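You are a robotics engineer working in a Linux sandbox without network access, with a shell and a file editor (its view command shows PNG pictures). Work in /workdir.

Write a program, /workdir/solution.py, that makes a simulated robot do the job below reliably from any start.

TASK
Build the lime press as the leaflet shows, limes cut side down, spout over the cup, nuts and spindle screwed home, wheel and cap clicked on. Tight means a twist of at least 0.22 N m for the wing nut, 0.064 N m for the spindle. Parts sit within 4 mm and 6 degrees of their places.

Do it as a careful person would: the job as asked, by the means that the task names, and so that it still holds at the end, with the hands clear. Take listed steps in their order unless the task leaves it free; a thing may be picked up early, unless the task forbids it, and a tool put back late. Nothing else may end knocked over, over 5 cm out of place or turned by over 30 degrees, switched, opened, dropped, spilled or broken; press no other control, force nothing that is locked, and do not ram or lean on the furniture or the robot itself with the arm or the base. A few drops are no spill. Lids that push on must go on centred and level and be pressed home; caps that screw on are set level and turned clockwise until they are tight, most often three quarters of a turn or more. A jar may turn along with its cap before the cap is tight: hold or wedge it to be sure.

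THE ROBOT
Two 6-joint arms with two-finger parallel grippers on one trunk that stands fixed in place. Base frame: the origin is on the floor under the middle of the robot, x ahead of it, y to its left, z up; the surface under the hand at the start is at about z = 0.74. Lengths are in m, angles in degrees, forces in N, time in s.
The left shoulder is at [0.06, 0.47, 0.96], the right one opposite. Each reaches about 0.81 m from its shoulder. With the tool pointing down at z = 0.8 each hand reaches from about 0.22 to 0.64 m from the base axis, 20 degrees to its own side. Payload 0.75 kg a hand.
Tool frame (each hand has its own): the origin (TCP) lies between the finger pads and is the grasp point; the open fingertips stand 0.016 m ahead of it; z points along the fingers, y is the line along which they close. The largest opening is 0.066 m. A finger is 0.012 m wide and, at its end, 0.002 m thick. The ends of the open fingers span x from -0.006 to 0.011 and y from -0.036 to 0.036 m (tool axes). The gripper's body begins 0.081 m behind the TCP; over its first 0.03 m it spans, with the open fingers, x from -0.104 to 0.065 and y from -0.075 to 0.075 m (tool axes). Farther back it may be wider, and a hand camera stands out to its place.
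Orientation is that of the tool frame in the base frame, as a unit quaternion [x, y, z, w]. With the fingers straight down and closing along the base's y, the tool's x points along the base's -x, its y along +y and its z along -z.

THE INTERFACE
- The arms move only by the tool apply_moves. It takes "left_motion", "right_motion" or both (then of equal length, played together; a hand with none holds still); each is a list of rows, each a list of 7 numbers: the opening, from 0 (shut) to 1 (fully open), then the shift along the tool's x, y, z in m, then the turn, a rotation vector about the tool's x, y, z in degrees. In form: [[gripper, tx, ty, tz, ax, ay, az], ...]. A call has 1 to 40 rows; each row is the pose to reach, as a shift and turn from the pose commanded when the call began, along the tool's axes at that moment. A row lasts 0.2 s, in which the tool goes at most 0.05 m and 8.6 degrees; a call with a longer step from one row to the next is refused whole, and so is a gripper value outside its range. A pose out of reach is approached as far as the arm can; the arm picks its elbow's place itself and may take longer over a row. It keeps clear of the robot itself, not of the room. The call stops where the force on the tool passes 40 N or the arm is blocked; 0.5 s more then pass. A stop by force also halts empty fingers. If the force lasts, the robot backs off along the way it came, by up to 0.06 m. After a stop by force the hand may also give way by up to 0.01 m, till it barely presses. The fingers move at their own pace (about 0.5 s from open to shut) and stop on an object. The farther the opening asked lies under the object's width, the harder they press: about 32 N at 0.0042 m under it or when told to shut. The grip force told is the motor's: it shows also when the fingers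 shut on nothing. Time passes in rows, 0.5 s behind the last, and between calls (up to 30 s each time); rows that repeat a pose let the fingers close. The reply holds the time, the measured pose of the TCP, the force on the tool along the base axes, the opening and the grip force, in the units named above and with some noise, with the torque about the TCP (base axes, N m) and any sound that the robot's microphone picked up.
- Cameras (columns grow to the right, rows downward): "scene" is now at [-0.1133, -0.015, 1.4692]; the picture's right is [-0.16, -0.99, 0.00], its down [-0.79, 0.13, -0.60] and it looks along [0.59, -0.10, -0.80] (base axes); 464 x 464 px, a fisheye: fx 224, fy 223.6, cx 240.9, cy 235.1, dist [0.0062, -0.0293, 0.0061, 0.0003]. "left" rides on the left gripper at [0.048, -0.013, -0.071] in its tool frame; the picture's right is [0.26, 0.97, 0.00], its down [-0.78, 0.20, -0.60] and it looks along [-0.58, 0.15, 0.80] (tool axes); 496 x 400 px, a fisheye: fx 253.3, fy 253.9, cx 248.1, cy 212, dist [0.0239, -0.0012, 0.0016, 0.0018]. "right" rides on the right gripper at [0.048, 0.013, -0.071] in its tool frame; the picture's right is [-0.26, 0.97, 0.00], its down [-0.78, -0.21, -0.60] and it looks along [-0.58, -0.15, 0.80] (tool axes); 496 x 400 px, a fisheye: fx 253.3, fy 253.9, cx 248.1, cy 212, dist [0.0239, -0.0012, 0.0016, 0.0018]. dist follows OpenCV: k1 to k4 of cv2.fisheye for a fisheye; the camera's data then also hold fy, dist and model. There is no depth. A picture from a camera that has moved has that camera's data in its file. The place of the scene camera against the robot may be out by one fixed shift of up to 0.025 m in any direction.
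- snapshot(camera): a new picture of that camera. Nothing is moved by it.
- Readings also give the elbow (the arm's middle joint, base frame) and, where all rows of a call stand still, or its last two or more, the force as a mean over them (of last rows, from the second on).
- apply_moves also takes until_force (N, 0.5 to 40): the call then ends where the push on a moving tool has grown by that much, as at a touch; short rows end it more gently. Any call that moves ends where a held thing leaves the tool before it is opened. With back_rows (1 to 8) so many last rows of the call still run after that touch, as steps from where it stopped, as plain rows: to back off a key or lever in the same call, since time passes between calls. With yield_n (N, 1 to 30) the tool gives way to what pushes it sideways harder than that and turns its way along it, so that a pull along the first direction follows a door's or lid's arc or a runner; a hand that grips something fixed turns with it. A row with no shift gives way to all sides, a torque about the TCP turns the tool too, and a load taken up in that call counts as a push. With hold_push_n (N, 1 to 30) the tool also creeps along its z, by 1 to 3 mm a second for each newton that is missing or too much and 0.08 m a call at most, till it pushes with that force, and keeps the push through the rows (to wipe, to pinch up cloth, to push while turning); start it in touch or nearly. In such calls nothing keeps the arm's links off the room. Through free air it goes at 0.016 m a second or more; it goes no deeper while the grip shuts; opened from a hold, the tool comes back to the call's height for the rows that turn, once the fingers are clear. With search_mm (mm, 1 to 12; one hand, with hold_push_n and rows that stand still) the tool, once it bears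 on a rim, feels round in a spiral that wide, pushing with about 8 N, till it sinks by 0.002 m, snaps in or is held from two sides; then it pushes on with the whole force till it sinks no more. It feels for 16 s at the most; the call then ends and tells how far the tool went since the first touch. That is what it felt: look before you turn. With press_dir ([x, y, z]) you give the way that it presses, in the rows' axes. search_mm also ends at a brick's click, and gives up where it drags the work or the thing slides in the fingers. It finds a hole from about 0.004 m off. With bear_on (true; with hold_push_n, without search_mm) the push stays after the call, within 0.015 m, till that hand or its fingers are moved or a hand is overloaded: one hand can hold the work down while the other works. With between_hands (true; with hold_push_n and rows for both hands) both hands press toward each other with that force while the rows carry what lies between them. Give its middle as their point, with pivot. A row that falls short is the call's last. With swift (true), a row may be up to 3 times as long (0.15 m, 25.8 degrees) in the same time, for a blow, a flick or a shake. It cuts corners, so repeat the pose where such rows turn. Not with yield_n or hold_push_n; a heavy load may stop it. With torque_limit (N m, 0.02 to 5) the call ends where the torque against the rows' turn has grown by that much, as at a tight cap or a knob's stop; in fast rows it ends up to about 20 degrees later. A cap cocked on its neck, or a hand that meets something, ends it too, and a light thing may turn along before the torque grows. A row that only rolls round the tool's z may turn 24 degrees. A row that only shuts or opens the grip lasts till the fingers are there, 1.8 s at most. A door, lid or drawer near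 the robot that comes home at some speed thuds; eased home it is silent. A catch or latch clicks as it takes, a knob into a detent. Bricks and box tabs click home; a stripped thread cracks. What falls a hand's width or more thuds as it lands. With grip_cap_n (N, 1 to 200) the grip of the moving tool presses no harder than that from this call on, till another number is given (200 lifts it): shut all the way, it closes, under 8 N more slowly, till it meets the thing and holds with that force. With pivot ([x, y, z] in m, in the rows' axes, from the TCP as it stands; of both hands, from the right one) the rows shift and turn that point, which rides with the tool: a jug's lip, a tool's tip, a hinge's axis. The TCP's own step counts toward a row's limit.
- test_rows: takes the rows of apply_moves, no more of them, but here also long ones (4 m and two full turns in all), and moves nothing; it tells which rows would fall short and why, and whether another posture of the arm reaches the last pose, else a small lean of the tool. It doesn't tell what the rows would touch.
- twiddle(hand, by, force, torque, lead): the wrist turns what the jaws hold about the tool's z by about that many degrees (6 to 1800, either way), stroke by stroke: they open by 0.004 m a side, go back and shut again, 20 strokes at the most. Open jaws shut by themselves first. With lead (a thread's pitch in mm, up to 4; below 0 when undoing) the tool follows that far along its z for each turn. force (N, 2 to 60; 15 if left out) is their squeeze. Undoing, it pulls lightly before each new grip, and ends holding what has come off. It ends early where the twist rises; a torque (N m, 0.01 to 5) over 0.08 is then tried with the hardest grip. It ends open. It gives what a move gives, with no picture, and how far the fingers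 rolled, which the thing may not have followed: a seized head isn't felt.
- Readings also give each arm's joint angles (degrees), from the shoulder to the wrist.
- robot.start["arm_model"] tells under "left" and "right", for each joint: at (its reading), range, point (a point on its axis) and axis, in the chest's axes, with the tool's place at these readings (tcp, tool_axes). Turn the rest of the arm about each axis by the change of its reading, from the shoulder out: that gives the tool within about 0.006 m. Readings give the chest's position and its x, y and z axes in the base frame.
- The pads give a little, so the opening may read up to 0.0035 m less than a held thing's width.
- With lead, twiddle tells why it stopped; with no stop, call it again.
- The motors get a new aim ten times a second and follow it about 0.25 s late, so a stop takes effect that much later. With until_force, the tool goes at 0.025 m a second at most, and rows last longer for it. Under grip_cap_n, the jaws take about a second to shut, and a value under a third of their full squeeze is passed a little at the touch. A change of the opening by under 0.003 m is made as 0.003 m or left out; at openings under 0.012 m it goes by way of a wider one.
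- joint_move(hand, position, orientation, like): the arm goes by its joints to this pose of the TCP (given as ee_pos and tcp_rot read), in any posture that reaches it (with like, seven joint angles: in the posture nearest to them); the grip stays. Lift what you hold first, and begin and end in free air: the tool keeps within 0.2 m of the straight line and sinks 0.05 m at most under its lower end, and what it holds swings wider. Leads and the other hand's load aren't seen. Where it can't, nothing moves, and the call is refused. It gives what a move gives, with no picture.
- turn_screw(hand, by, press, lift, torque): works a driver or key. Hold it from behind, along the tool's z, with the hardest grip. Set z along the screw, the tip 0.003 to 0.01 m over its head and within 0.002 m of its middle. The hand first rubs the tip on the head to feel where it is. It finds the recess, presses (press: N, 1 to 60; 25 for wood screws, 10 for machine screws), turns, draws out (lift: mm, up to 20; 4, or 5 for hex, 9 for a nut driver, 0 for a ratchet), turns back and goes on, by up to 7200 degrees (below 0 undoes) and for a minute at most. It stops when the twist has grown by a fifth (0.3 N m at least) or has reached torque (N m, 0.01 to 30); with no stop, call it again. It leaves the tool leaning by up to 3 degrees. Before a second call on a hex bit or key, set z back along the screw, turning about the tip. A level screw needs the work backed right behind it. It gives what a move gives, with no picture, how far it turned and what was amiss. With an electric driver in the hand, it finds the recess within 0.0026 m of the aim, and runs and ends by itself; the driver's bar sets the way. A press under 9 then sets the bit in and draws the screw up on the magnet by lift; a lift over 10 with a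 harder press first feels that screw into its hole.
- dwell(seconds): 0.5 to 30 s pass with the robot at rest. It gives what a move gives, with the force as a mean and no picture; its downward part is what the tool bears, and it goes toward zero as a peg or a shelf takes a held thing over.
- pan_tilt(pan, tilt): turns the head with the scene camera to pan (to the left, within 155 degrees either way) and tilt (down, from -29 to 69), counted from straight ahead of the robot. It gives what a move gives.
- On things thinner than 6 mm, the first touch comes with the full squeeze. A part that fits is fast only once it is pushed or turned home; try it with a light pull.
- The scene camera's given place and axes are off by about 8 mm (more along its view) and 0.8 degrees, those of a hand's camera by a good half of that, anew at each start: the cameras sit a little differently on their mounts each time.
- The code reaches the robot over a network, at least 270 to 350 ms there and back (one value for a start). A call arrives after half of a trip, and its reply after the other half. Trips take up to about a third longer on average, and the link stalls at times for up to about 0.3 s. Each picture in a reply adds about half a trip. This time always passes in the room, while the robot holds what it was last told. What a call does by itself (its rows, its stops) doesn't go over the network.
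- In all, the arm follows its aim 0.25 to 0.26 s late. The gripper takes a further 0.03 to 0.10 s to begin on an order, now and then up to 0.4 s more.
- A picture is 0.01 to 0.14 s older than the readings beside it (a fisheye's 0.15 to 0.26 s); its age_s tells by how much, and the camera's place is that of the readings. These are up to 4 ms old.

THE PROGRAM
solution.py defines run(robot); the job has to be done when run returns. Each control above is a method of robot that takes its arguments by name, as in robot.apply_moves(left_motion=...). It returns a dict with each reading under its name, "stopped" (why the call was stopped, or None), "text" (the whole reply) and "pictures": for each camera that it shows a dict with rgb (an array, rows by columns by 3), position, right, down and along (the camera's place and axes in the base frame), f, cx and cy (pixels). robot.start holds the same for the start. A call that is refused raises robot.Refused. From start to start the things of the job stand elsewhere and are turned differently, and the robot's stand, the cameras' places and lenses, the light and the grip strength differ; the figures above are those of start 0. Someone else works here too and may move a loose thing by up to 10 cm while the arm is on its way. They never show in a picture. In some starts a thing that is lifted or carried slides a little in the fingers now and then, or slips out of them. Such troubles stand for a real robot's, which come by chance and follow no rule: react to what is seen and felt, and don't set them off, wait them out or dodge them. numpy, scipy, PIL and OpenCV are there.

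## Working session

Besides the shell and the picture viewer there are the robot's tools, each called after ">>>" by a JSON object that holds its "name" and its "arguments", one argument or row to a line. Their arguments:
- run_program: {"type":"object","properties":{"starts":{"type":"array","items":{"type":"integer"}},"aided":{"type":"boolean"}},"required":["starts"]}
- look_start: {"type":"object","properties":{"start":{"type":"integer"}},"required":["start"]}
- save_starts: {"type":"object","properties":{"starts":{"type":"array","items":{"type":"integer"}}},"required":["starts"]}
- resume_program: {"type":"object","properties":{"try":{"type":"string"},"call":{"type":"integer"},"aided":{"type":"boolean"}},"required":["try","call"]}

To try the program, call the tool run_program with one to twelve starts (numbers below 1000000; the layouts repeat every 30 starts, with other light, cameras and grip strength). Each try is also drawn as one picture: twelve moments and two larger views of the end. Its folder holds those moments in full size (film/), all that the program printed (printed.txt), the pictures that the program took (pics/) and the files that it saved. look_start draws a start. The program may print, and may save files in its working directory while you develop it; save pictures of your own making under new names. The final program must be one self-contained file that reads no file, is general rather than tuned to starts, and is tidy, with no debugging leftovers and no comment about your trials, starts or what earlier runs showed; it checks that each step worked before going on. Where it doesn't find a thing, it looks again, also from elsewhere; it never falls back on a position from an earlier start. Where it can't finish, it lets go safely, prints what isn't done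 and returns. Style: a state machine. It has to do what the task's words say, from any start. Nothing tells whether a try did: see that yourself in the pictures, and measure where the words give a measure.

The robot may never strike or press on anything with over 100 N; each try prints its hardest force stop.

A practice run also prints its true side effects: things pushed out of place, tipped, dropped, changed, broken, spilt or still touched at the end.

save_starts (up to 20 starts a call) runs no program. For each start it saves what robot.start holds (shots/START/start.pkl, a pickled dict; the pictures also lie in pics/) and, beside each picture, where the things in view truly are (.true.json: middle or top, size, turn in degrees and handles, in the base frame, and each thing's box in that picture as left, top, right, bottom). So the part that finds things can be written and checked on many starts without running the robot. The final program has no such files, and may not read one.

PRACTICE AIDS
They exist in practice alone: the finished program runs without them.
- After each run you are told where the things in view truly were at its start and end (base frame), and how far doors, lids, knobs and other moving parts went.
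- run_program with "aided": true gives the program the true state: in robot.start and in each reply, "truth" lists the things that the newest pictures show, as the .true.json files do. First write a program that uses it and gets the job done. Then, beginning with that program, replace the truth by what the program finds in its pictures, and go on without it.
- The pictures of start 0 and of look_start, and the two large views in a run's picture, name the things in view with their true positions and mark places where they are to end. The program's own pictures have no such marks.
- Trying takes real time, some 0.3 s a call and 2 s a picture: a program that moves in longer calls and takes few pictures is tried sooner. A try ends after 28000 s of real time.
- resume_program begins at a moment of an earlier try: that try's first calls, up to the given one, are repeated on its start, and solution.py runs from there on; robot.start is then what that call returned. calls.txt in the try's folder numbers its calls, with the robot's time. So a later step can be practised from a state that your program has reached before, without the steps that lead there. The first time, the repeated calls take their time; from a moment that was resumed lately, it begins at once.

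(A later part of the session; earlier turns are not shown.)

```bash
cd /workdir && ls && cat mock.py && cat cfg.sh && cat exp/full.py && cat exp/common.py
```

```text
__pycache__
ba.py
build.py
calall.py
cam.py
cfg.sh
crops.py
det.py
detall.sh
dev.py
dry.py
ed.py
exp
fing.py
fit1.py
fitview.py
mock.py
mont.py
mos.py
off.py
par.sh
param.py
pf.py
pics
press.py
prof.py
runs
shots
showdet.py
solution.py
src
start0
tmp
tr.py
up.py
"""python3 mock.py : runs solution.py (harness build) from the checkpoint in tmp/cfg.json on a kinematic mock; fits always succeed"""
import os,sys,json,pickle,numpy as np,time
sys.path.insert(0,'/workdir');os.makedirs('/workdir/runs/mock',exist_ok=True);os.chdir('/workdir/runs/mock')
import solution as S,dev
from scipy.spatial.transform import Rotation as Rot
class Refused(Exception): pass
class Mock:
    Refused=Refused
    def __init__(s):
        s.s0=pickle.load(open('/workdir/shots/0/start.pkl','rb'));s.start={'pictures':{}};s.clock=0;s.aim={};s.op={};s.rolled=0
    def reply(s,stopped=None):
        r=dict(clock=s.clock,stopped=stopped,text='',pictures={})
        for a in S.JOB.arms:
            h=a.side;q=s.aim.setdefault(h,a.aim.copy());m=q+a.lag(q,a.heading)*1.0;e,_,_,t=S.chain(a.shoulder,m)
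            r.update({h+'_joint angles':np.insert(m*a.reading_signs/S.DEG,2,0),h+'_ee_pos':t[:3,3],h+'_tcp_rot':Rot.from_matrix(t[:3,:3]).as_quat(),h+'_elbow':e,h+'_opening':s.op.setdefault(h,a.opening),h+'_grip_force':0,h+'_contact_force':[0,0,0],h+'_moment':[0,0,0]})
        return r
    def apply_moves(s,**kw):
        stop=None;s.clock+=.85
        for a in S.JOB.arms:
            rows=kw.get(a.side+'_motion')
            if not rows: continue
            json.dumps(kw);assert 1<=len(rows)<=40;rows=np.array(rows);assert np.isfinite(rows).all()
            q=s.aim.setdefault(a.side,a.aim.copy());T=a.tool_at(q)@S.pose(rows[:,1:4],Rot.from_rotvec(rows[:,4:],degrees=True).as_matrix())
            d=S.inverse(np.array([a.tool_at(q),*T[:-1]]))@T;pure=not rows[:,[1,2,4,5]].any()
            if S.length(d[:,:3,3]).max()>.05 or S.length(S.rotation_vector(d[:,:3,:3])).max()>(24 if pure else 8.6)*S.DEG: raise Refused('step')
            n=a.solve(T[-1]);n[5]=q[5]+rows[-1,6]*S.DEG if pure else n[5];assert np.isfinite(n).all() and abs(n[5])<181*S.DEG,n
            s.aim[a.side]=n;s.clock+=.2*len(rows);t=S.JOB.transfer
            w=.0076 if not t else t.grasp.width
            s.op[a.side]=rows[-1,0]*.066 if rows[-1,0]>0 else w-.0005
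            if 'torque_limit' in kw:
                s.rolled+=rows[-1,6]
                if s.rolled>700: stop='torque';s.rolled=690 if s.rolled<2000 and rows[-1,6]>40 else 0
        r=s.reply(stop)
        if S.JOB.transfer and S.JOB.transfer.thing.name=='wheel' and S.JOB.transfer.seat and S.JOB.arms[0].tool[2,3]<.955 and S.JOB.held and S.JOB.tries[S.JOB.transfer.seat]: r['heard']='snap'
        return r
    def joint_move(s,hand,position,orientation,like):
        a=S.JOB.arms[hand=='right'];s.aim[hand]=np.delete(like,2)*S.DEG*a.reading_signs;return s.reply()
    def snapshot(s,camera): s.clock+=.3;return {'pictures':{camera:s.s0['pictures'][camera]}}
S.fit_pose=lambda shape,frame,*a,**k:(frame.copy(),.5);S.judge=S.explore=lambda t,*a:.5-S.length(t.middle-S.JOB.base.middle)
def aim(pan,v):
    if not hasattr(aim,"n"): aim.n=1;pan.frame=pan.frame@S.pose(axes=S.turn(S.Z,-.5))
S.aim_spout=aim
if __name__=='__main__': S.run(Mock())
echo "$1" > /workdir/tmp/cfg.json; cd /workdir && python3 build.py ${2:-exp/full.py}
def run(robot):
    job,state,cfg=begin(robot)
    def stop(job,state):
        return state.__name__==cfg.get('at','insert') and job.transfer.thing.name==cfg.get('until') or job.troubles>cfg.get('troubles',99)
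    drive(job,state,stop)
    print('clock',job.arms[0].reply['clock'],'calls',job.robot.n,'cpu',round(time.process_time()),'real',round(time.time()-T0))
# ---- practice harness
import dev,time,pickle,os,json,traceback
np.set_printoptions(precision=1,suppress=True,linewidth=200)
T0=time.time();TR=open('trace.txt','w');JOB=None;FITS=open('fits.pkl','wb')
def say(*a):
    r=JOB.robot;print(f'{r.n} {max(x.reply["clock"] for x in JOB.arms):.0f}s/{time.time()-T0:.0f}',*a,file=TR,flush=True)
def sounds(arm):
    return [l for l in arm.reply['text'].split('\n') if l and not l.startswith(('left','right','clock','chest','head','stops so'))]
_look=Arm.look
def look(arm):
    v=_look(arm);v.n=JOB.robot.n;return v
Arm.look=look
_refit=refit
def refit(thing,views,others,*spread,**kw):
    f0=thing.frame;t0=time.process_time();s=_refit(thing,views,others,*spread,**kw);T=views[-1].tool
    d=carry(thing.frame,thing.kind.middle)-carry(f0,thing.kind.middle);r=rotation_vector(thing.frame[:3,:3]@f0[:3,:3].T)
    held=thing is JOB.held
    say('   fit','HELD' if held else '',thing.name,[v.n for v in views],f'{s:.2f}',T[:3,:3].T@d*1e3,T[:3,:3].T@r/DEG,f'{time.process_time()-t0:.1f}s')
    pickle.dump(dict(name=thing.name,held=held,views=[(v.n,v.frame,v.tool,v.opening,v.arm.side,v.arm.mount) for v in views],start=f0,frame=thing.frame,score=s,spread=spread,others=[(o.name,o.frame) for o in others if o is not thing]),FITS);FITS.flush()
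    return s
_follow=Arm.follow
def follow(arm,path,rest=1,free=True,**kw):
    st=_follow(arm,path,rest,free,**kw);g=arm.tool_at(np.asarray(path)[-1]);e=inverse(g)@arm.tool
    say('  ',arm.side[0],len(path),'' if free else 'TOUCH',g[:3,3]*1e3,'err',e[:3,3]*1e3,rotation_vector(e[:3,:3])/DEG,'F',arm.force,f'op{arm.opening*1e3:.1f}',st or '',sounds(arm) or '')
    return st
Arm.follow=follow
_open=Arm.set_opening
def set_opening(arm,w,*a,**kw):
    t=arm.tool;_open(arm,w,*a,**kw);say('  ',arm.side[0],f'open {w*1e3:.1f} -> {arm.opening*1e3:.1f} sq{arm.squeeze:.0f} moved',(inverse(t)@arm.tool)[:3,3]*1e3,sounds(arm) or '')
Arm.set_opening=set_opening
_roll=Arm.roll
def roll(arm,angle,step,advance=0.,**kw):
    q=arm.motor[5];st=_roll(arm,angle,step,advance,**kw);m=np.array(arm.reply[arm.side+'_moment'])
    say(f'   roll {angle/DEG:.0f}@{step/DEG:.0f} q6 {q/DEG:.0f}->{arm.motor[5]/DEG:.0f} z{(arm.tool[2,3]-TABLE)*1e3:.1f} Mz{m[2]:.2f} Fz{arm.force[2]:.1f} op{arm.opening*1e3:.1f}',(st or '')[:70],sounds(arm)[1 if st else 0:] or '');return st
Arm.roll=roll
def dump(job,state):
    class Pk(pickle.Pickler):
        def persistent_id(s,o):
            if o is job.robot: return 'robot'
            if isinstance(o,Seat): return ('seat',SEATS.index(o))
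            if isinstance(o,Grasp): return next(('grasp',k,g.index(o)) for k,g in GRASPS.items() if o in g)
            if isinstance(o,(Arm,Thing,Transfer,Grasp,View,Lost,Failed)): return None
        def reducer_override(s,o):
            if isinstance(o,type) and o.__name__ in ('Arm','Thing','Transfer','Grasp','View'): return (dev.klass,(o.__name__,))
            return NotImplemented
    d={k:v for k,v in job.__dict__.items() if k not in('views','trouble') and not callable(v)}
    Pk(open(f'ck_{job.robot.n}.pkl','wb')).dump((state.__name__ if state else None,d))
def restore(job,f):
    dev.CLASSES.update(Arm=Arm,Thing=Thing,Transfer=Transfer,Grasp=Grasp,View=View)
    class Un(pickle.Unpickler):
        def persistent_load(s,p): return job.robot if p=='robot' else SEATS[p[1]] if p[0]=='seat' else GRASPS[p[1]][p[2]]
    name,d=Un(open(f,'rb')).load();job.__dict__.update(d)
    for a in job.arms:
        a.snapped=False
        if 'clock' in job.robot.start: a.take_reading(job.robot.start)
    return getattr(job,name) if name else None
def begin(robot):
    global JOB
    cfg=json.load(open('/workdir/tmp/cfg.json'));robot=dev.Log(robot)
    if cfg.get('resume'):
        d=dev.rundir(cfg['resume'][0]);n=cfg['resume'][1]
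        s0=pickle.load(open('/workdir/shots/0/start.pkl','rb'))
        now=robot.start;robot.start=s0;JOB=Job(robot);robot.start=now;robot.n=n
        state=restore(JOB,f'{d}/ck_{n}.pkl');JOB.troubles=0;JOB.__dict__.update(cfg.get('set',{}))
        return JOB,getattr(JOB,cfg['state']) if 'state' in cfg else state,cfg
    JOB=Job(robot);return JOB,JOB.survey,cfg
def drive(job,state,stop=lambda job,state:False):
    while state and not stop(job,state):
        t=job.transfer;t0=time.process_time()
        say('STATE',state.__name__,*((t.arm.side,t.thing.name,'seat' if t.seat else 'stage',t.grasp and f'w{t.grasp.width*1e3:.0f} lean{angle_between(t.grasp.tool[:3,2],-Z)/DEG:.0f}') if t and state.__name__ not in('choose','drag','locate','search') else ()))
        try: name=state.__name__;state=job.step(state)
        except Exception: print(traceback.format_exc());say(traceback.format_exc());return None
        if name in('locate',): say([(t.name,round(t.score,2)) for t in job.things if t.score<.33],'missing',job.missing())
        if name=='check' and state.__name__=='choose':
            off=inverse(t.seat.on(job.base)@t.end_turn)@t.thing.frame;say('CHECK',t.thing.name,off[:3,3]*1e3,rotation_vector(off[:3,:3])/DEG,bool(t.thing.seat))
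        dump(job,state)
    return state
_print=print
def print(*a,**k):
    _print(*a,**k)
    if 'file' not in k and JOB: say('PRINT',*a)
    if 'file' not in k and isinstance(__import__('sys').exception(),(ValueError,IndexError)): _print(traceback.format_exc());say(traceback.format_exc())
```

```bash
cd /workdir && wc -l src/* && cat src/80_job*
```

```text
   124 src/00_head.py
   224 src/10_arm.py
   115 src/15_shapes.py
    84 src/16_parts.py
   135 src/20_view.py
   118 src/30_calib.py
    93 src/40_fit.py
   242 src/50_find.py
   134 src/55_grasps.py
   320 src/60_plan.py
   217 src/70_cell.py
   468 src/80_job.py
  2274 total


# ---------------------------------------------------------------- the job, as a state machine

SURVEY = [(0.30, 0.40, 0.96, 0, 0, 0), (0.45, 0.43, 0.87, 35, 0, -20), (0.54, 0.40, 0.96, 0, 12, 0),
          (0.42, 0.36, 0.90, -95, 0, 0), (0.47, 0.24, 1.0, -15, 8, 0), (0.36, 0.27, 0.99, -30, -15, 20),
          (0.30, 0.12, 1.0, -20, 0, 0), (0.36, 0.04, 1.02, -50, 25, 0)]
EVERYTHING = [name for name in KINDS for _ in range(COUNTS.get(name, 1))]
AROUND = np.array([(1, 0, 0), (0, 1, 0), (-0.6, 0, 0), (0, -1, 0)]) * 0.13
HOPS = np.array([(0, 0), (0, 0), (1, 0), (-1, 0), (0, 1), (0, -1), (2, 0), (-2, 0),
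                 (1, 1), (-1, -1), (1, -1), (-1, 1)]) * 0.9 * MM
MOST_TROUBLES, MOST_TRIES = 30, 5


class Job(Cell):
    """Each state does one step, checks it and returns the next state."""

    def __init__(self, robot):
        super().__init__(robot)
        self.views, self.leads, self.transfer, self.way = [], [], None, None
        self.lost, self.rejected, self.pan_in_doubt = None, None, False
        self.troubles, self.tries, self.mishaps, self.doubts = 0, Counter(), Counter(), []

    def run(self):
        state = self.survey
        while state:
            state = self.step(state)

    def step(self, state):
        try:
            return state()
        except (Failed, self.robot.Refused, ValueError, IndexError) as trouble:
            print(f"{state.__name__}: {trouble}")
            self.troubles, self.pan_in_doubt = self.troubles + 1, bool(self.transfer and self.transfer.seat)
            if isinstance(trouble, Lost):
                self.forget(trouble.thing)
            if self.transfer:
                self.mishaps[self.transfer.arm, self.transfer.grasp] += 1
            excess = self.troubles - MOST_TROUBLES
            return self.recover if excess < 4 else self.abandon if excess == 4 else self.report

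    def recover(self):
        """Gets the hands clear after trouble and puts down what is still held."""
        for arm in self.arms:
            if arm.grip == 0 and not self.held:
                arm.set_opening(arm.opening + 2 * TIGHT_GAP)
            if arm.tool[2, 3] < TABLE + 0.26:
                self.lift(arm, 0.03)
        if not self.held:
            return self.choose
        terrain = self.terrain()
        staging = staging_frames(self.held, self.arms, terrain.maps[0] > 0, self.area)
        self.transfer = plan_put_down(self.transfer, terrain, staging)
        return self.put_down

    def abandon(self):
        """Lowers what is still held until it bears on something and lets go of it there."""
        if self.held:
            self.bear_down(self.transfer.arm, 0.35, step=8 * MM)
            self.let_go(self.transfer.arm, TIGHT_GAP, 0.05)
        return self.finish

    def forget(self, thing):
        """Notes where to look for a thing that is gone: at its place, around there, and all over the table."""
        self.things.remove(thing)
        self.lost, self.rejected, thing.seat = thing, None, None
        spot = thing.middle - max(self.terrain().gaps(thing.middle), 0) * Z
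        self.leads = [[spot, spot], np.array([*spot[:2], TABLE]) + AROUND, self.all_over()]

    def all_over(self):
        (x0, y0), (_, y1) = self.area
        return [np.array([x, y, TABLE]) for y in np.linspace(y0 + 0.05, y1 - 0.1, 6) for x in (x0 + 0.07, x0 + 0.28)]

    def search(self):
        """Takes new pictures of the next places where missing things may be."""
        self.views = []
        for spot in self.leads.pop(0):
            self.views += self.look_at(spot, 0.22, 1, [view.frame[:3, 2] for view in self.views[-1:]])
        return self.locate

    def missing(self):
        names = list(EVERYTHING)
        for thing in self.things:
            names.remove(thing.name)
        return names

    def survey(self):
        """Looks the table over with both hand cameras and calibrates the arms by these pictures."""
        for arm in self.arms:
            arm.jump(arm.solve(parking(arm)))
        self.views = []
        for arm in self.arms:
            for x, y, z, yaw, lean, roll in SURVEY:
                if z > 0.98 > arm.tool[2, 3]:
                    self.go(arm, shifted(arm.tool, 0.08 * Z), 0.02, rest=0)
                axes = pointing_down(yaw * arm.sign * DEG, lean * DEG, roll * arm.sign * DEG)
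                self.go(arm, pose((x, y * arm.sign, z), axes), 0.03, rest=3)
                self.views.append(arm.look())
            self.go(arm, parking(arm), 0.03)
        calibrate(self.arms, self.views)
        self.area[0, 0] = table_edge(self.views)
        return self.locate

    def locate(self):
        """Finds what is missing in the latest views and takes a close look at what is doubtful."""
        area = np.array([[self.area[0, 0] - 0.03, WORK_AREA[0, 1]], WORK_AREA[1]])
        if self.lost and self.views:
            self.find_again(self.lost)
        found = find(self.missing(), self.views, self.things, area) if self.views else []
        first = not self.things
        self.things += found
        if first and found:
            sideways = np.concatenate([thing.points[:, 1] for thing in found])
            self.area = np.array([[self.area[0, 0], sideways.min()], [0.76, sideways.max() + 0.17]])
            self.leads = [self.all_over()]
        for thing in found:
            if thing.score < 0.3 and thing.name not in (*FIXTURES, "base") and not self.inspect(thing):
                self.things.remove(thing)
        for thing in self.things:
            if thing.seat and "base" in [thing.name for thing in found]:
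                thing.frame = thing.seat.on(self.base)
        return self.choose

    def find_again(self, thing):
        """Looks for a lost thing where it was last and in its seat."""
        self.lost, seat = None, self.next_seat()
        rivals = [thing]
        if seat and seat.name == thing.name and self.named("base"):
            rivals.append(Thing(thing.name, seat.on(self.base)))
        scores = [(explore if thing.kind.small else judge)(rival, self.views, self.things) for rival in rivals]
        if max(scores) > SURE:
            self.things.append(rivals[np.argmax(scores)])

    def next_seat(self):
        return next((seat for seat in SEATS if not any(thing.seat is seat for thing in self.things)), None)

    def choose(self):
        """Decides on the next step."""
        self.transfer = None
        if self.pan_in_doubt and not any(bar.seat for bar in self.named("crossbar")):
            for pan in self.named("pan"):
                pan.seat = None
        seat, self.pan_in_doubt = self.next_seat(), False
        if seat is None or self.troubles > MOST_TROUBLES or self.tries[seat] >= MOST_TRIES:
            return self.finish
        for thing in self.named(seat.name) if self.named("base") else []:
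            if not thing.seat and (state := self.finish_seating(thing, seat)):
                return state
        if self.leads and set(self.missing()) - set(FIXTURES):
            return self.search
        loose = [thing for thing in self.named(seat.name) if not thing.seat]
        if not loose or not self.named("base"):
            self.tries[seat] += 2
            self.leads = [self.all_over()]
            return self.search
        if seat is SEATS[0] and not np.isfinite(base_awkwardness(self.base.frame, self.arms[0])):
            if self.way is None:
                self.way = plan_drag(self.base, self.things, self.arms, self.area)
            in_the_way = [thing for thing in self.things
                          if thing.name not in (*FIXTURES, "base") and swept(self.way, thing.points).any()]
            if not in_the_way:
                return self.drag
            return self.plan(in_the_way[0], next(seat for seat in SEATS if seat.name == in_the_way[0].name), False)
        return self.plan(min(loose, key=lambda thing: length(seat.offset(thing, self.base))), seat, True)

    def finish_seating(self, thing, seat):
        """The state that goes on with a thing that is already about in its seat, if there is one."""
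        offset = seat.offset(thing, self.base)
        if length(offset[:2]) > 5 or thing.frame[2, 2] < 0.96:
            return None
        if thing.name in THREADS and offset[2] < seat.entry:
            state = self.regrip
        elif abs(offset[2]) < 4 and thing is not self.rejected:
            state = self.check
        elif abs(offset[2]) < 3 and thing.name == "pan":
            state = self.turn_pan
        else:
            return None
        self.tries[seat] += state != self.check
        self.transfer = Transfer(self.arms[0], thing, seat)
        return state

    def plan(self, thing, seat, at_once):
        if thing.name == "pan":
            self.sight_spout(thing)
        settle(thing, self.things)
        terrain = self.terrain(thing)
        taken = (terrain.maps[0] > 0) | (not at_once and swept_cells(self.way))
        staging = staging_frames(thing, self.arms, taken, self.area)
        self.transfer = plan_transfer(thing, seat, self.base, self.arms, terrain, staging, self.mishaps, at_once)
        return self.pick

    def drag(self):
        """Slides the base by its two rods to where the left arm reaches all of it from above."""
        way, self.way, base = self.way, None, self.base
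        _, holds = rod_holds(way, self.arms, self.terrain(base))
        if holds is None:
            raise Failed("the rods can't be reached")
        tools = []
        for arm, hold in zip(self.arms, holds):
            arm.grip = 0.5
            self.travel(arm, shifted(base.frame @ hold, 0.05 * Z), alone=arm is self.arms[0])
            self.track_press([arm.look()], freedom(8, 3, 0.7, 2))
            tools.append(base.frame @ hold)
        for arm, tool in zip(self.arms, tools):
            self.ease(arm, tool, (8, 0), 1.5 * MM)
            arm.set_opening(0)
        stopped = any(abs(arm.opening - 7.6 * MM) > 3 * MM for arm in self.arms)
        steps = slide(way[0], way[-1], 30) @ inverse(way[0])
        steps = np.array([steps[0]] * 4 + [*steps] + [steps[-1]] * 3)
        steps[1:-1, 2, 3] += np.minimum(0.005 * np.minimum(np.arange(1, 36), np.arange(35, 0, -1) * 2), 0.018)
        stopped = stopped or move_both(self.arms, [steps @ tool for tool in tools])
        if not stopped:
            base.frame = way[-1]
        for arm in self.arms:
            arm.set_opening(0.03)
        for arm in self.arms:
            self.go(arm, shifted(arm.tool, 0.05 * Z))
        self.track_press([self.arms[0].look()], freedom(20, 3, 0.7, 8))
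        self.park(self.arms[1])
        return self.choose

    def pick(self):
        self.grip()
        self.lift(self.transfer.arm, 0.025, 0.008)
        return self.insert if self.transfer.seat else self.put_down

    def grip(self):
        """Looks at the thing from two places and grips it."""
        arm, thing, grasp = self.transfer.arm, self.transfer.thing, self.transfer.grasp
        hold, planned = self.transfer.start_turn @ grasp.tool, thing.frame
        tool = planned @ hold
        over = (thing.points[:, 2].max() - carry(tool, FINGER_END * MM * Z)[2] + 0.01) * Z
        terrain, q = self.terrain(thing), arm.solve(tool)[None]
        gap = max(np.linspace(TIGHT_GAP, FINGER_GAP, 4), key=lambda gap: min(
            gap, (terrain.room(arm, q, hand_points(opening_for(grasp, gap)))[0] + 2) * MM))
        arm.grip = 1.0
        self.travel(arm, self.beside(arm, shifted(tool, over), 0.015))
        views = [arm.look()]
        spin = 0.3 if thing.name == "pan" else 8
        if refit(thing, views, self.things, freedom(8, 2, 0.5, spin), freedom(8, 4, 8, spin), upright=True) < SEEN:
            thing.frame = planned
        arm.grip = opening_for(grasp, gap) / FULL_OPENING
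        self.go(arm, shifted(tool, over + (thing.frame - planned)[:3, 3] * [1, 1, 0]), rest=3, level_first=True)
        views.append(arm.look())
        if refit(thing, views, self.things, freedom(3, 2.5, 0.5, spin), freedom(4, 4, 6, spin), upright=True) < SEEN:
            thing.frame = planned
            raise Lost(thing)
        tool = thing.frame @ hold
        self.ease(arm, tool, [over[2] / MM - 4], gap - 2.5 * MM, 0.004)
        self.ease(arm, tool, [4], 1.3 * MM, 0.004)
        self.touch(arm, tool)
        before = arm.tool
        arm.set_opening(0)
        if abs(arm.opening + 1.5 * MM - grasp.width) > 4 * MM or arm.opening < 0.5 * MM:
            raise Failed(f"the {thing.name} isn't gripped")
        self.in_hand = inverse(before) @ thing.frame @ self.transfer.start_turn
        self.in_hand[1, 3] -= carry(self.in_hand, carry(grasp.tool, (PAD_MIDDLE * MM, 0, 0.01)))[1]
        self.held, self.gripped, self.rejected, thing.seat = thing, self.in_hand, None, None

    def let_go(self, arm, gap, rise):
        """Opens the fingers a little and draws the hand straight up."""
        thing, self.held = self.held, None
        thing.frame = arm.tool @ self.in_hand
        arm.set_opening(min(max(arm.opening, self.transfer.grasp.width) + 2 * gap, FULL_OPENING))
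        self.go(arm, shifted(arm.tool, rise * Z), 0.01, rest=3)

    def put_down(self):
        """Sets the held thing on a free place of the table."""
        arm, thing, goal = self.transfer.arm, self.held, self.transfer.goal
        self.travel(arm, shifted(goal @ inverse(self.in_hand), 0.025 * Z))
        self.look_past_held(arm)
        tool = goal @ inverse(self.in_hand)
        self.ease(arm, tool, [6], 3 * MM, 0.005)
        self.touch(arm, shifted(tool, -1.5 * MM * Z))
        self.let_go(arm, TIGHT_GAP, 0.04)
        thing.frame = goal
        if refit(thing, [arm.look()], self.things, freedom(5, 2, 4, 10)) < SEEN:
            raise Lost(thing)
        return self.choose

    def aim_at_seat(self, arm, views, spread):
        """The frame that the held thing is to get, by fresh fits of it, the press and the part it goes into."""
        seat = self.transfer.seat
        self.track_press(views, spread)
        goal = seat.on(self.base) @ self.transfer.end_turn
        for guide in self.named(seat.guide):
            refit(guide, views, self.besides(self.held), freedom(1.5, 0.7, 0.3, 0.3))
            goal[:2, 3] += (guide.frame - guide.seat.on(self.base))[:2, 3]
        return goal

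    def insert(self):
        """Brings the held thing over its seat, lines it up by sight and lowers it in."""
        arm, thing, seat = self.transfer.arm, self.held, self.transfer.seat

        def tool(height, shift=np.zeros(3)):
            return goal @ pose(height * MM * Z) @ inverse(self.in_hand) @ pose(shift)

        self.tries[seat] += 1
        arm.snapped = False
        goal = seat.on(self.base) @ self.transfer.end_turn
        self.travel(arm, self.beside(arm, tool(seat.entry + 10), 0.018))
        views = [self.look_past_held(arm)]
        goal = self.aim_at_seat(arm, views, freedom(8, 4, 0.7, 2))
        probe = max(seat.release, seat.entry - 5)
        for count, hop in enumerate(HOPS):
            shift = np.array([*hop, 0])
            self.go(arm, tool(seat.entry + 9), 0.008, rest=3, level_first=count == 0)
            views = [views[0], self.look_past_held(arm)]
            goal = self.aim_at_seat(arm, views, freedom(1.5, 1.5, 0.4, 0.5))
            self.ease(arm, tool(seat.entry, shift), (5.5, 2.5), seat.play * 0.55 * MM)
            self.touch(arm, tool(probe - 1, shift))
            feet = np.zeros((1, 3))
            if thing.name == "crossbar":  # it swings in the fingers instead of stopping the hand
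                self.look_past_held(arm)
                feet = np.outer(POSTS, Y) * MM
            if arm.snapped or carry(inverse(goal) @ thing.frame, feet)[:, 2].max() / MM < (seat.entry + probe) / 2:
                break
        else:
            raise Failed(f"the {thing.name} doesn't go in")
        if thing.name in THREADS:
            self.bear_down(arm, probe * MM)
            return self.screw
        if probe > seat.release:
            self.touch(arm, tool(seat.release - 1, shift), 0.005)
        if thing.name in PUSH_FITS:
            return self.click
        self.let_go(arm, RELEASE_GAP if thing.name == "lime" else TIGHT_GAP, (seat.entry - seat.release + 25) * MM)
        return self.check

    def turn_pan(self):
        """Takes the seated pan by its spout and swings that over the cup."""
        arm, pan, seat = self.transfer.arm, self.transfer.thing, self.transfer.seat
        costs, _ = grasp_costs(arm, "spout", slide(pan.frame, seat.on(self.base), 3), self.terrain(pan))
        self.transfer.grasp = GRASPS["spout"][costs.max(0).argmin()]
        self.grip()
        tools = slide(pan.frame, pose(pan.frame[:3, 3], self.base.frame[:3, :3]), 15) @ inverse(self.in_hand)
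        self.move(arm, arm.solve(tools), rest=2, free=False)
        self.let_go(arm, TIGHT_GAP, 0.05)
        return self.check

    def click(self):
        """Pushes the held wheel or cap onto the spindle's pin until it snaps on."""
        arm, thing, seat = self.transfer.arm, self.held, self.transfer.seat
        self.bear_down(arm, 0.035, PUSH_FITS[thing.name], 3 * MM)
        arm.relax()
        if not arm.snapped:
            self.look_past_held(arm)
            if seat.offset(thing, self.base)[2] > 3.5:
                raise Failed(f"the {thing.name} doesn't go on")
        self.let_go(arm, TIGHT_GAP, 0.035)
        return self.check if arm.snapped else self.press

    def press(self):
        """Presses with the fingertips on a wheel or cap that the grip was too weak to push home."""
        arm, thing = self.transfer.arm, self.transfer.thing
        refit(thing, [arm.look()], self.things, freedom(2, 4, 2, 1))
        top = np.array([*thing.middle[:2], thing.points[:, 2].max()])
        tool = pose(top, swung(arm.tool[:3, :3], -Z)) @ pose(np.array([-PAD_MIDDLE, 0, -FINGER_END]) * MM)
        arm.set_opening(13 * MM if thing.name == "wheel" else 0)
        self.ease(arm, tool, (14, 3), 0.7 * MM)
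        self.bear_down(arm, 0.04, 34, 3 * MM)
        arm.relax()
        self.go(arm, shifted(arm.tool, 0.025 * Z))
        return self.check

    def regrip(self):
        """Takes hold, along its axis, of a part that stands in its thread."""
        arm, thing, seat = self.transfer.arm, self.transfer.thing, self.transfer.seat
        if self.held:
            self.let_go(arm, FINGER_GAP, 0.045)
        grasp, turns = GRASPS[thing.name][0], symmetries(thing.name)
        thing.frame[:3, :3] = swung(thing.frame[:3, :3], Z)
        rolls = arm.solve(thing.frame @ turns @ grasp.tool)[:, 5]
        self.transfer = Transfer(arm, thing, seat, grasp, turns[np.abs(rolls + 80 * DEG).argmin()])
        self.grip()
        return self.screw

    def screw(self):
        """Turns a nut or the spindle down its thread, stroke by stroke, until the twist tells that it is tight."""
        arm, thing, grasp = self.transfer.arm, self.transfer.thing, self.transfer.grasp
        if grasp is not GRASPS[thing.name][0]:
            return self.regrip
        thread, self.held = THREADS[thing.name], None
        for count in range(thread.strokes):
            tight = self.stroke(arm, thread)
            thing.frame = arm.tool @ self.in_hand
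            if tight:
                arm.set_opening(thread.opening)
                self.go(arm, shifted(arm.tool, 0.04 * Z), 0.01, rest=3)
                return self.check
            if abs(arm.opening + 1.5 * MM - grasp.width) > 4 * MM:
                raise Failed(f"the {thing.name} isn't gripped")
            arm.grip = thread.opening / FULL_OPENING
            arm.roll(-thread.sweep, 23 * DEG)
            if count % 3 == 0:
                self.follow_thread(arm, thing, grasp)
        raise Failed(f"the {thing.name} doesn't get tight")

    @staticmethod
    def stroke(arm, thread):
        """Shuts the fingers and turns to the end of the sweep; tells whether the part has become tight."""
        arm.grip, advance = 0, thread.pitch * (thread.sweep / 2 - arm.wanted[5]) / (2 * np.pi)
        while (angle := thread.sweep / 2 - arm.wanted[5]) > 2 * DEG:
            if (arm.roll(angle, 14 * DEG, advance, torque_limit=thread.tight)
                    and arm.roll(28 * DEG, 2 * DEG, torque_limit=1.5 * thread.tight)):
                return True
            advance = 0.0
        return False

    def follow_thread(self, arm, thing, grasp):
        """Looks how far a threaded part has got and sets the open fingers about it anew."""
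        views = [arm.look()]
        self.track_press(views, freedom(2, 1.5, 0.4, 0.5))
        thing.frame[:2, 3] = self.transfer.seat.on(self.base)[:2, 3]
        if refit(thing, views, self.things, freedom(1, 3, 0.5, 8), upright=True) < SEEN:
            raise Failed(f"the {thing.name} isn't on its thread")
        tools = thing.frame @ symmetries(thing.name) @ grasp.tool
        tool = tools[(tools[:, :3, 0] @ arm.tool[:3, 0]).argmax()]
        self.go(arm, pose(tool[:3, 3], swung(tool[:3, :3], -Z)), 0.002, rest=1)
        self.in_hand = inverse(arm.tool) @ thing.frame

    def check(self):
        """Looks whether the thing sits in its seat."""
        arm, thing, seat = self.transfer.arm, self.transfer.thing, self.transfer.seat
        if thing.name == "pan":
            views = self.sight_spout(thing)
        elif self.transfer.grasp is None:
            views = self.look_at(thing.middle, 0.16)
        else:
            arm.set_opening(FULL_OPENING)
            views = [arm.look()]
            self.travel(arm, self.beside(arm, arm.tool, 0.005))
            views.append(arm.look())
        self.track_press(views, freedom(3, 2, 0.5, 1))
        goal = seat.on(self.base) @ self.transfer.end_turn
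        if thing.name in THREADS:
            goal[:3, :3] = swung(thing.frame[:3, :3], goal[:3, 2])
        spreads = freedom(2, 1.2, 0.7, 1), freedom(5, 1.2 if thing.name == "lime" else 6, 6, 3)
        start = thing.frame = thing.frame if thing.name == "pan" else goal
        if refit(thing, views, self.things, *spreads, upright=True) < SEEN:
            thing.frame = start
            if refit(thing, self.look_at(thing.middle, 0.16), self.things, *spreads, upright=True) < SEEN:
                raise Lost(thing)
        off = inverse(goal) @ thing.frame
        miss = length(off[:3, 3] * ([0.8, 0.8, 0] if thing.name == "lime" else 1)) / (3 * MM)
        miss = max(miss, length(rotation_vector(off[:3, :3]) * [1, 1, thing.name != "nut"]) / (4 * DEG))
        if thing.name in PUSH_FITS:
            miss = 0 if arm.snapped else max(miss, 1)
        if miss < 1 or miss < 2 and self.tries[seat] > 2:
            thing.seat, self.pan_in_doubt = seat, thing.name in ("sieve", "plate")
            self.doubts += [f"the {thing.name} may not be quite home"] * bool(miss >= 1)
        else:
            self.rejected = thing
        return self.choose

    def finish(self):
        for arm in self.arms:
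            self.park(arm)
        return self.report

    def report(self):
        undone = [seat.name for seat in SEATS if not any(thing.seat is seat for thing in self.things)]
        print(*([f"not done: {', '.join(undone)}"] if undone else ["the press is built"]), *self.doubts, sep="; ")


def run(robot):
    Job(robot).run()
```

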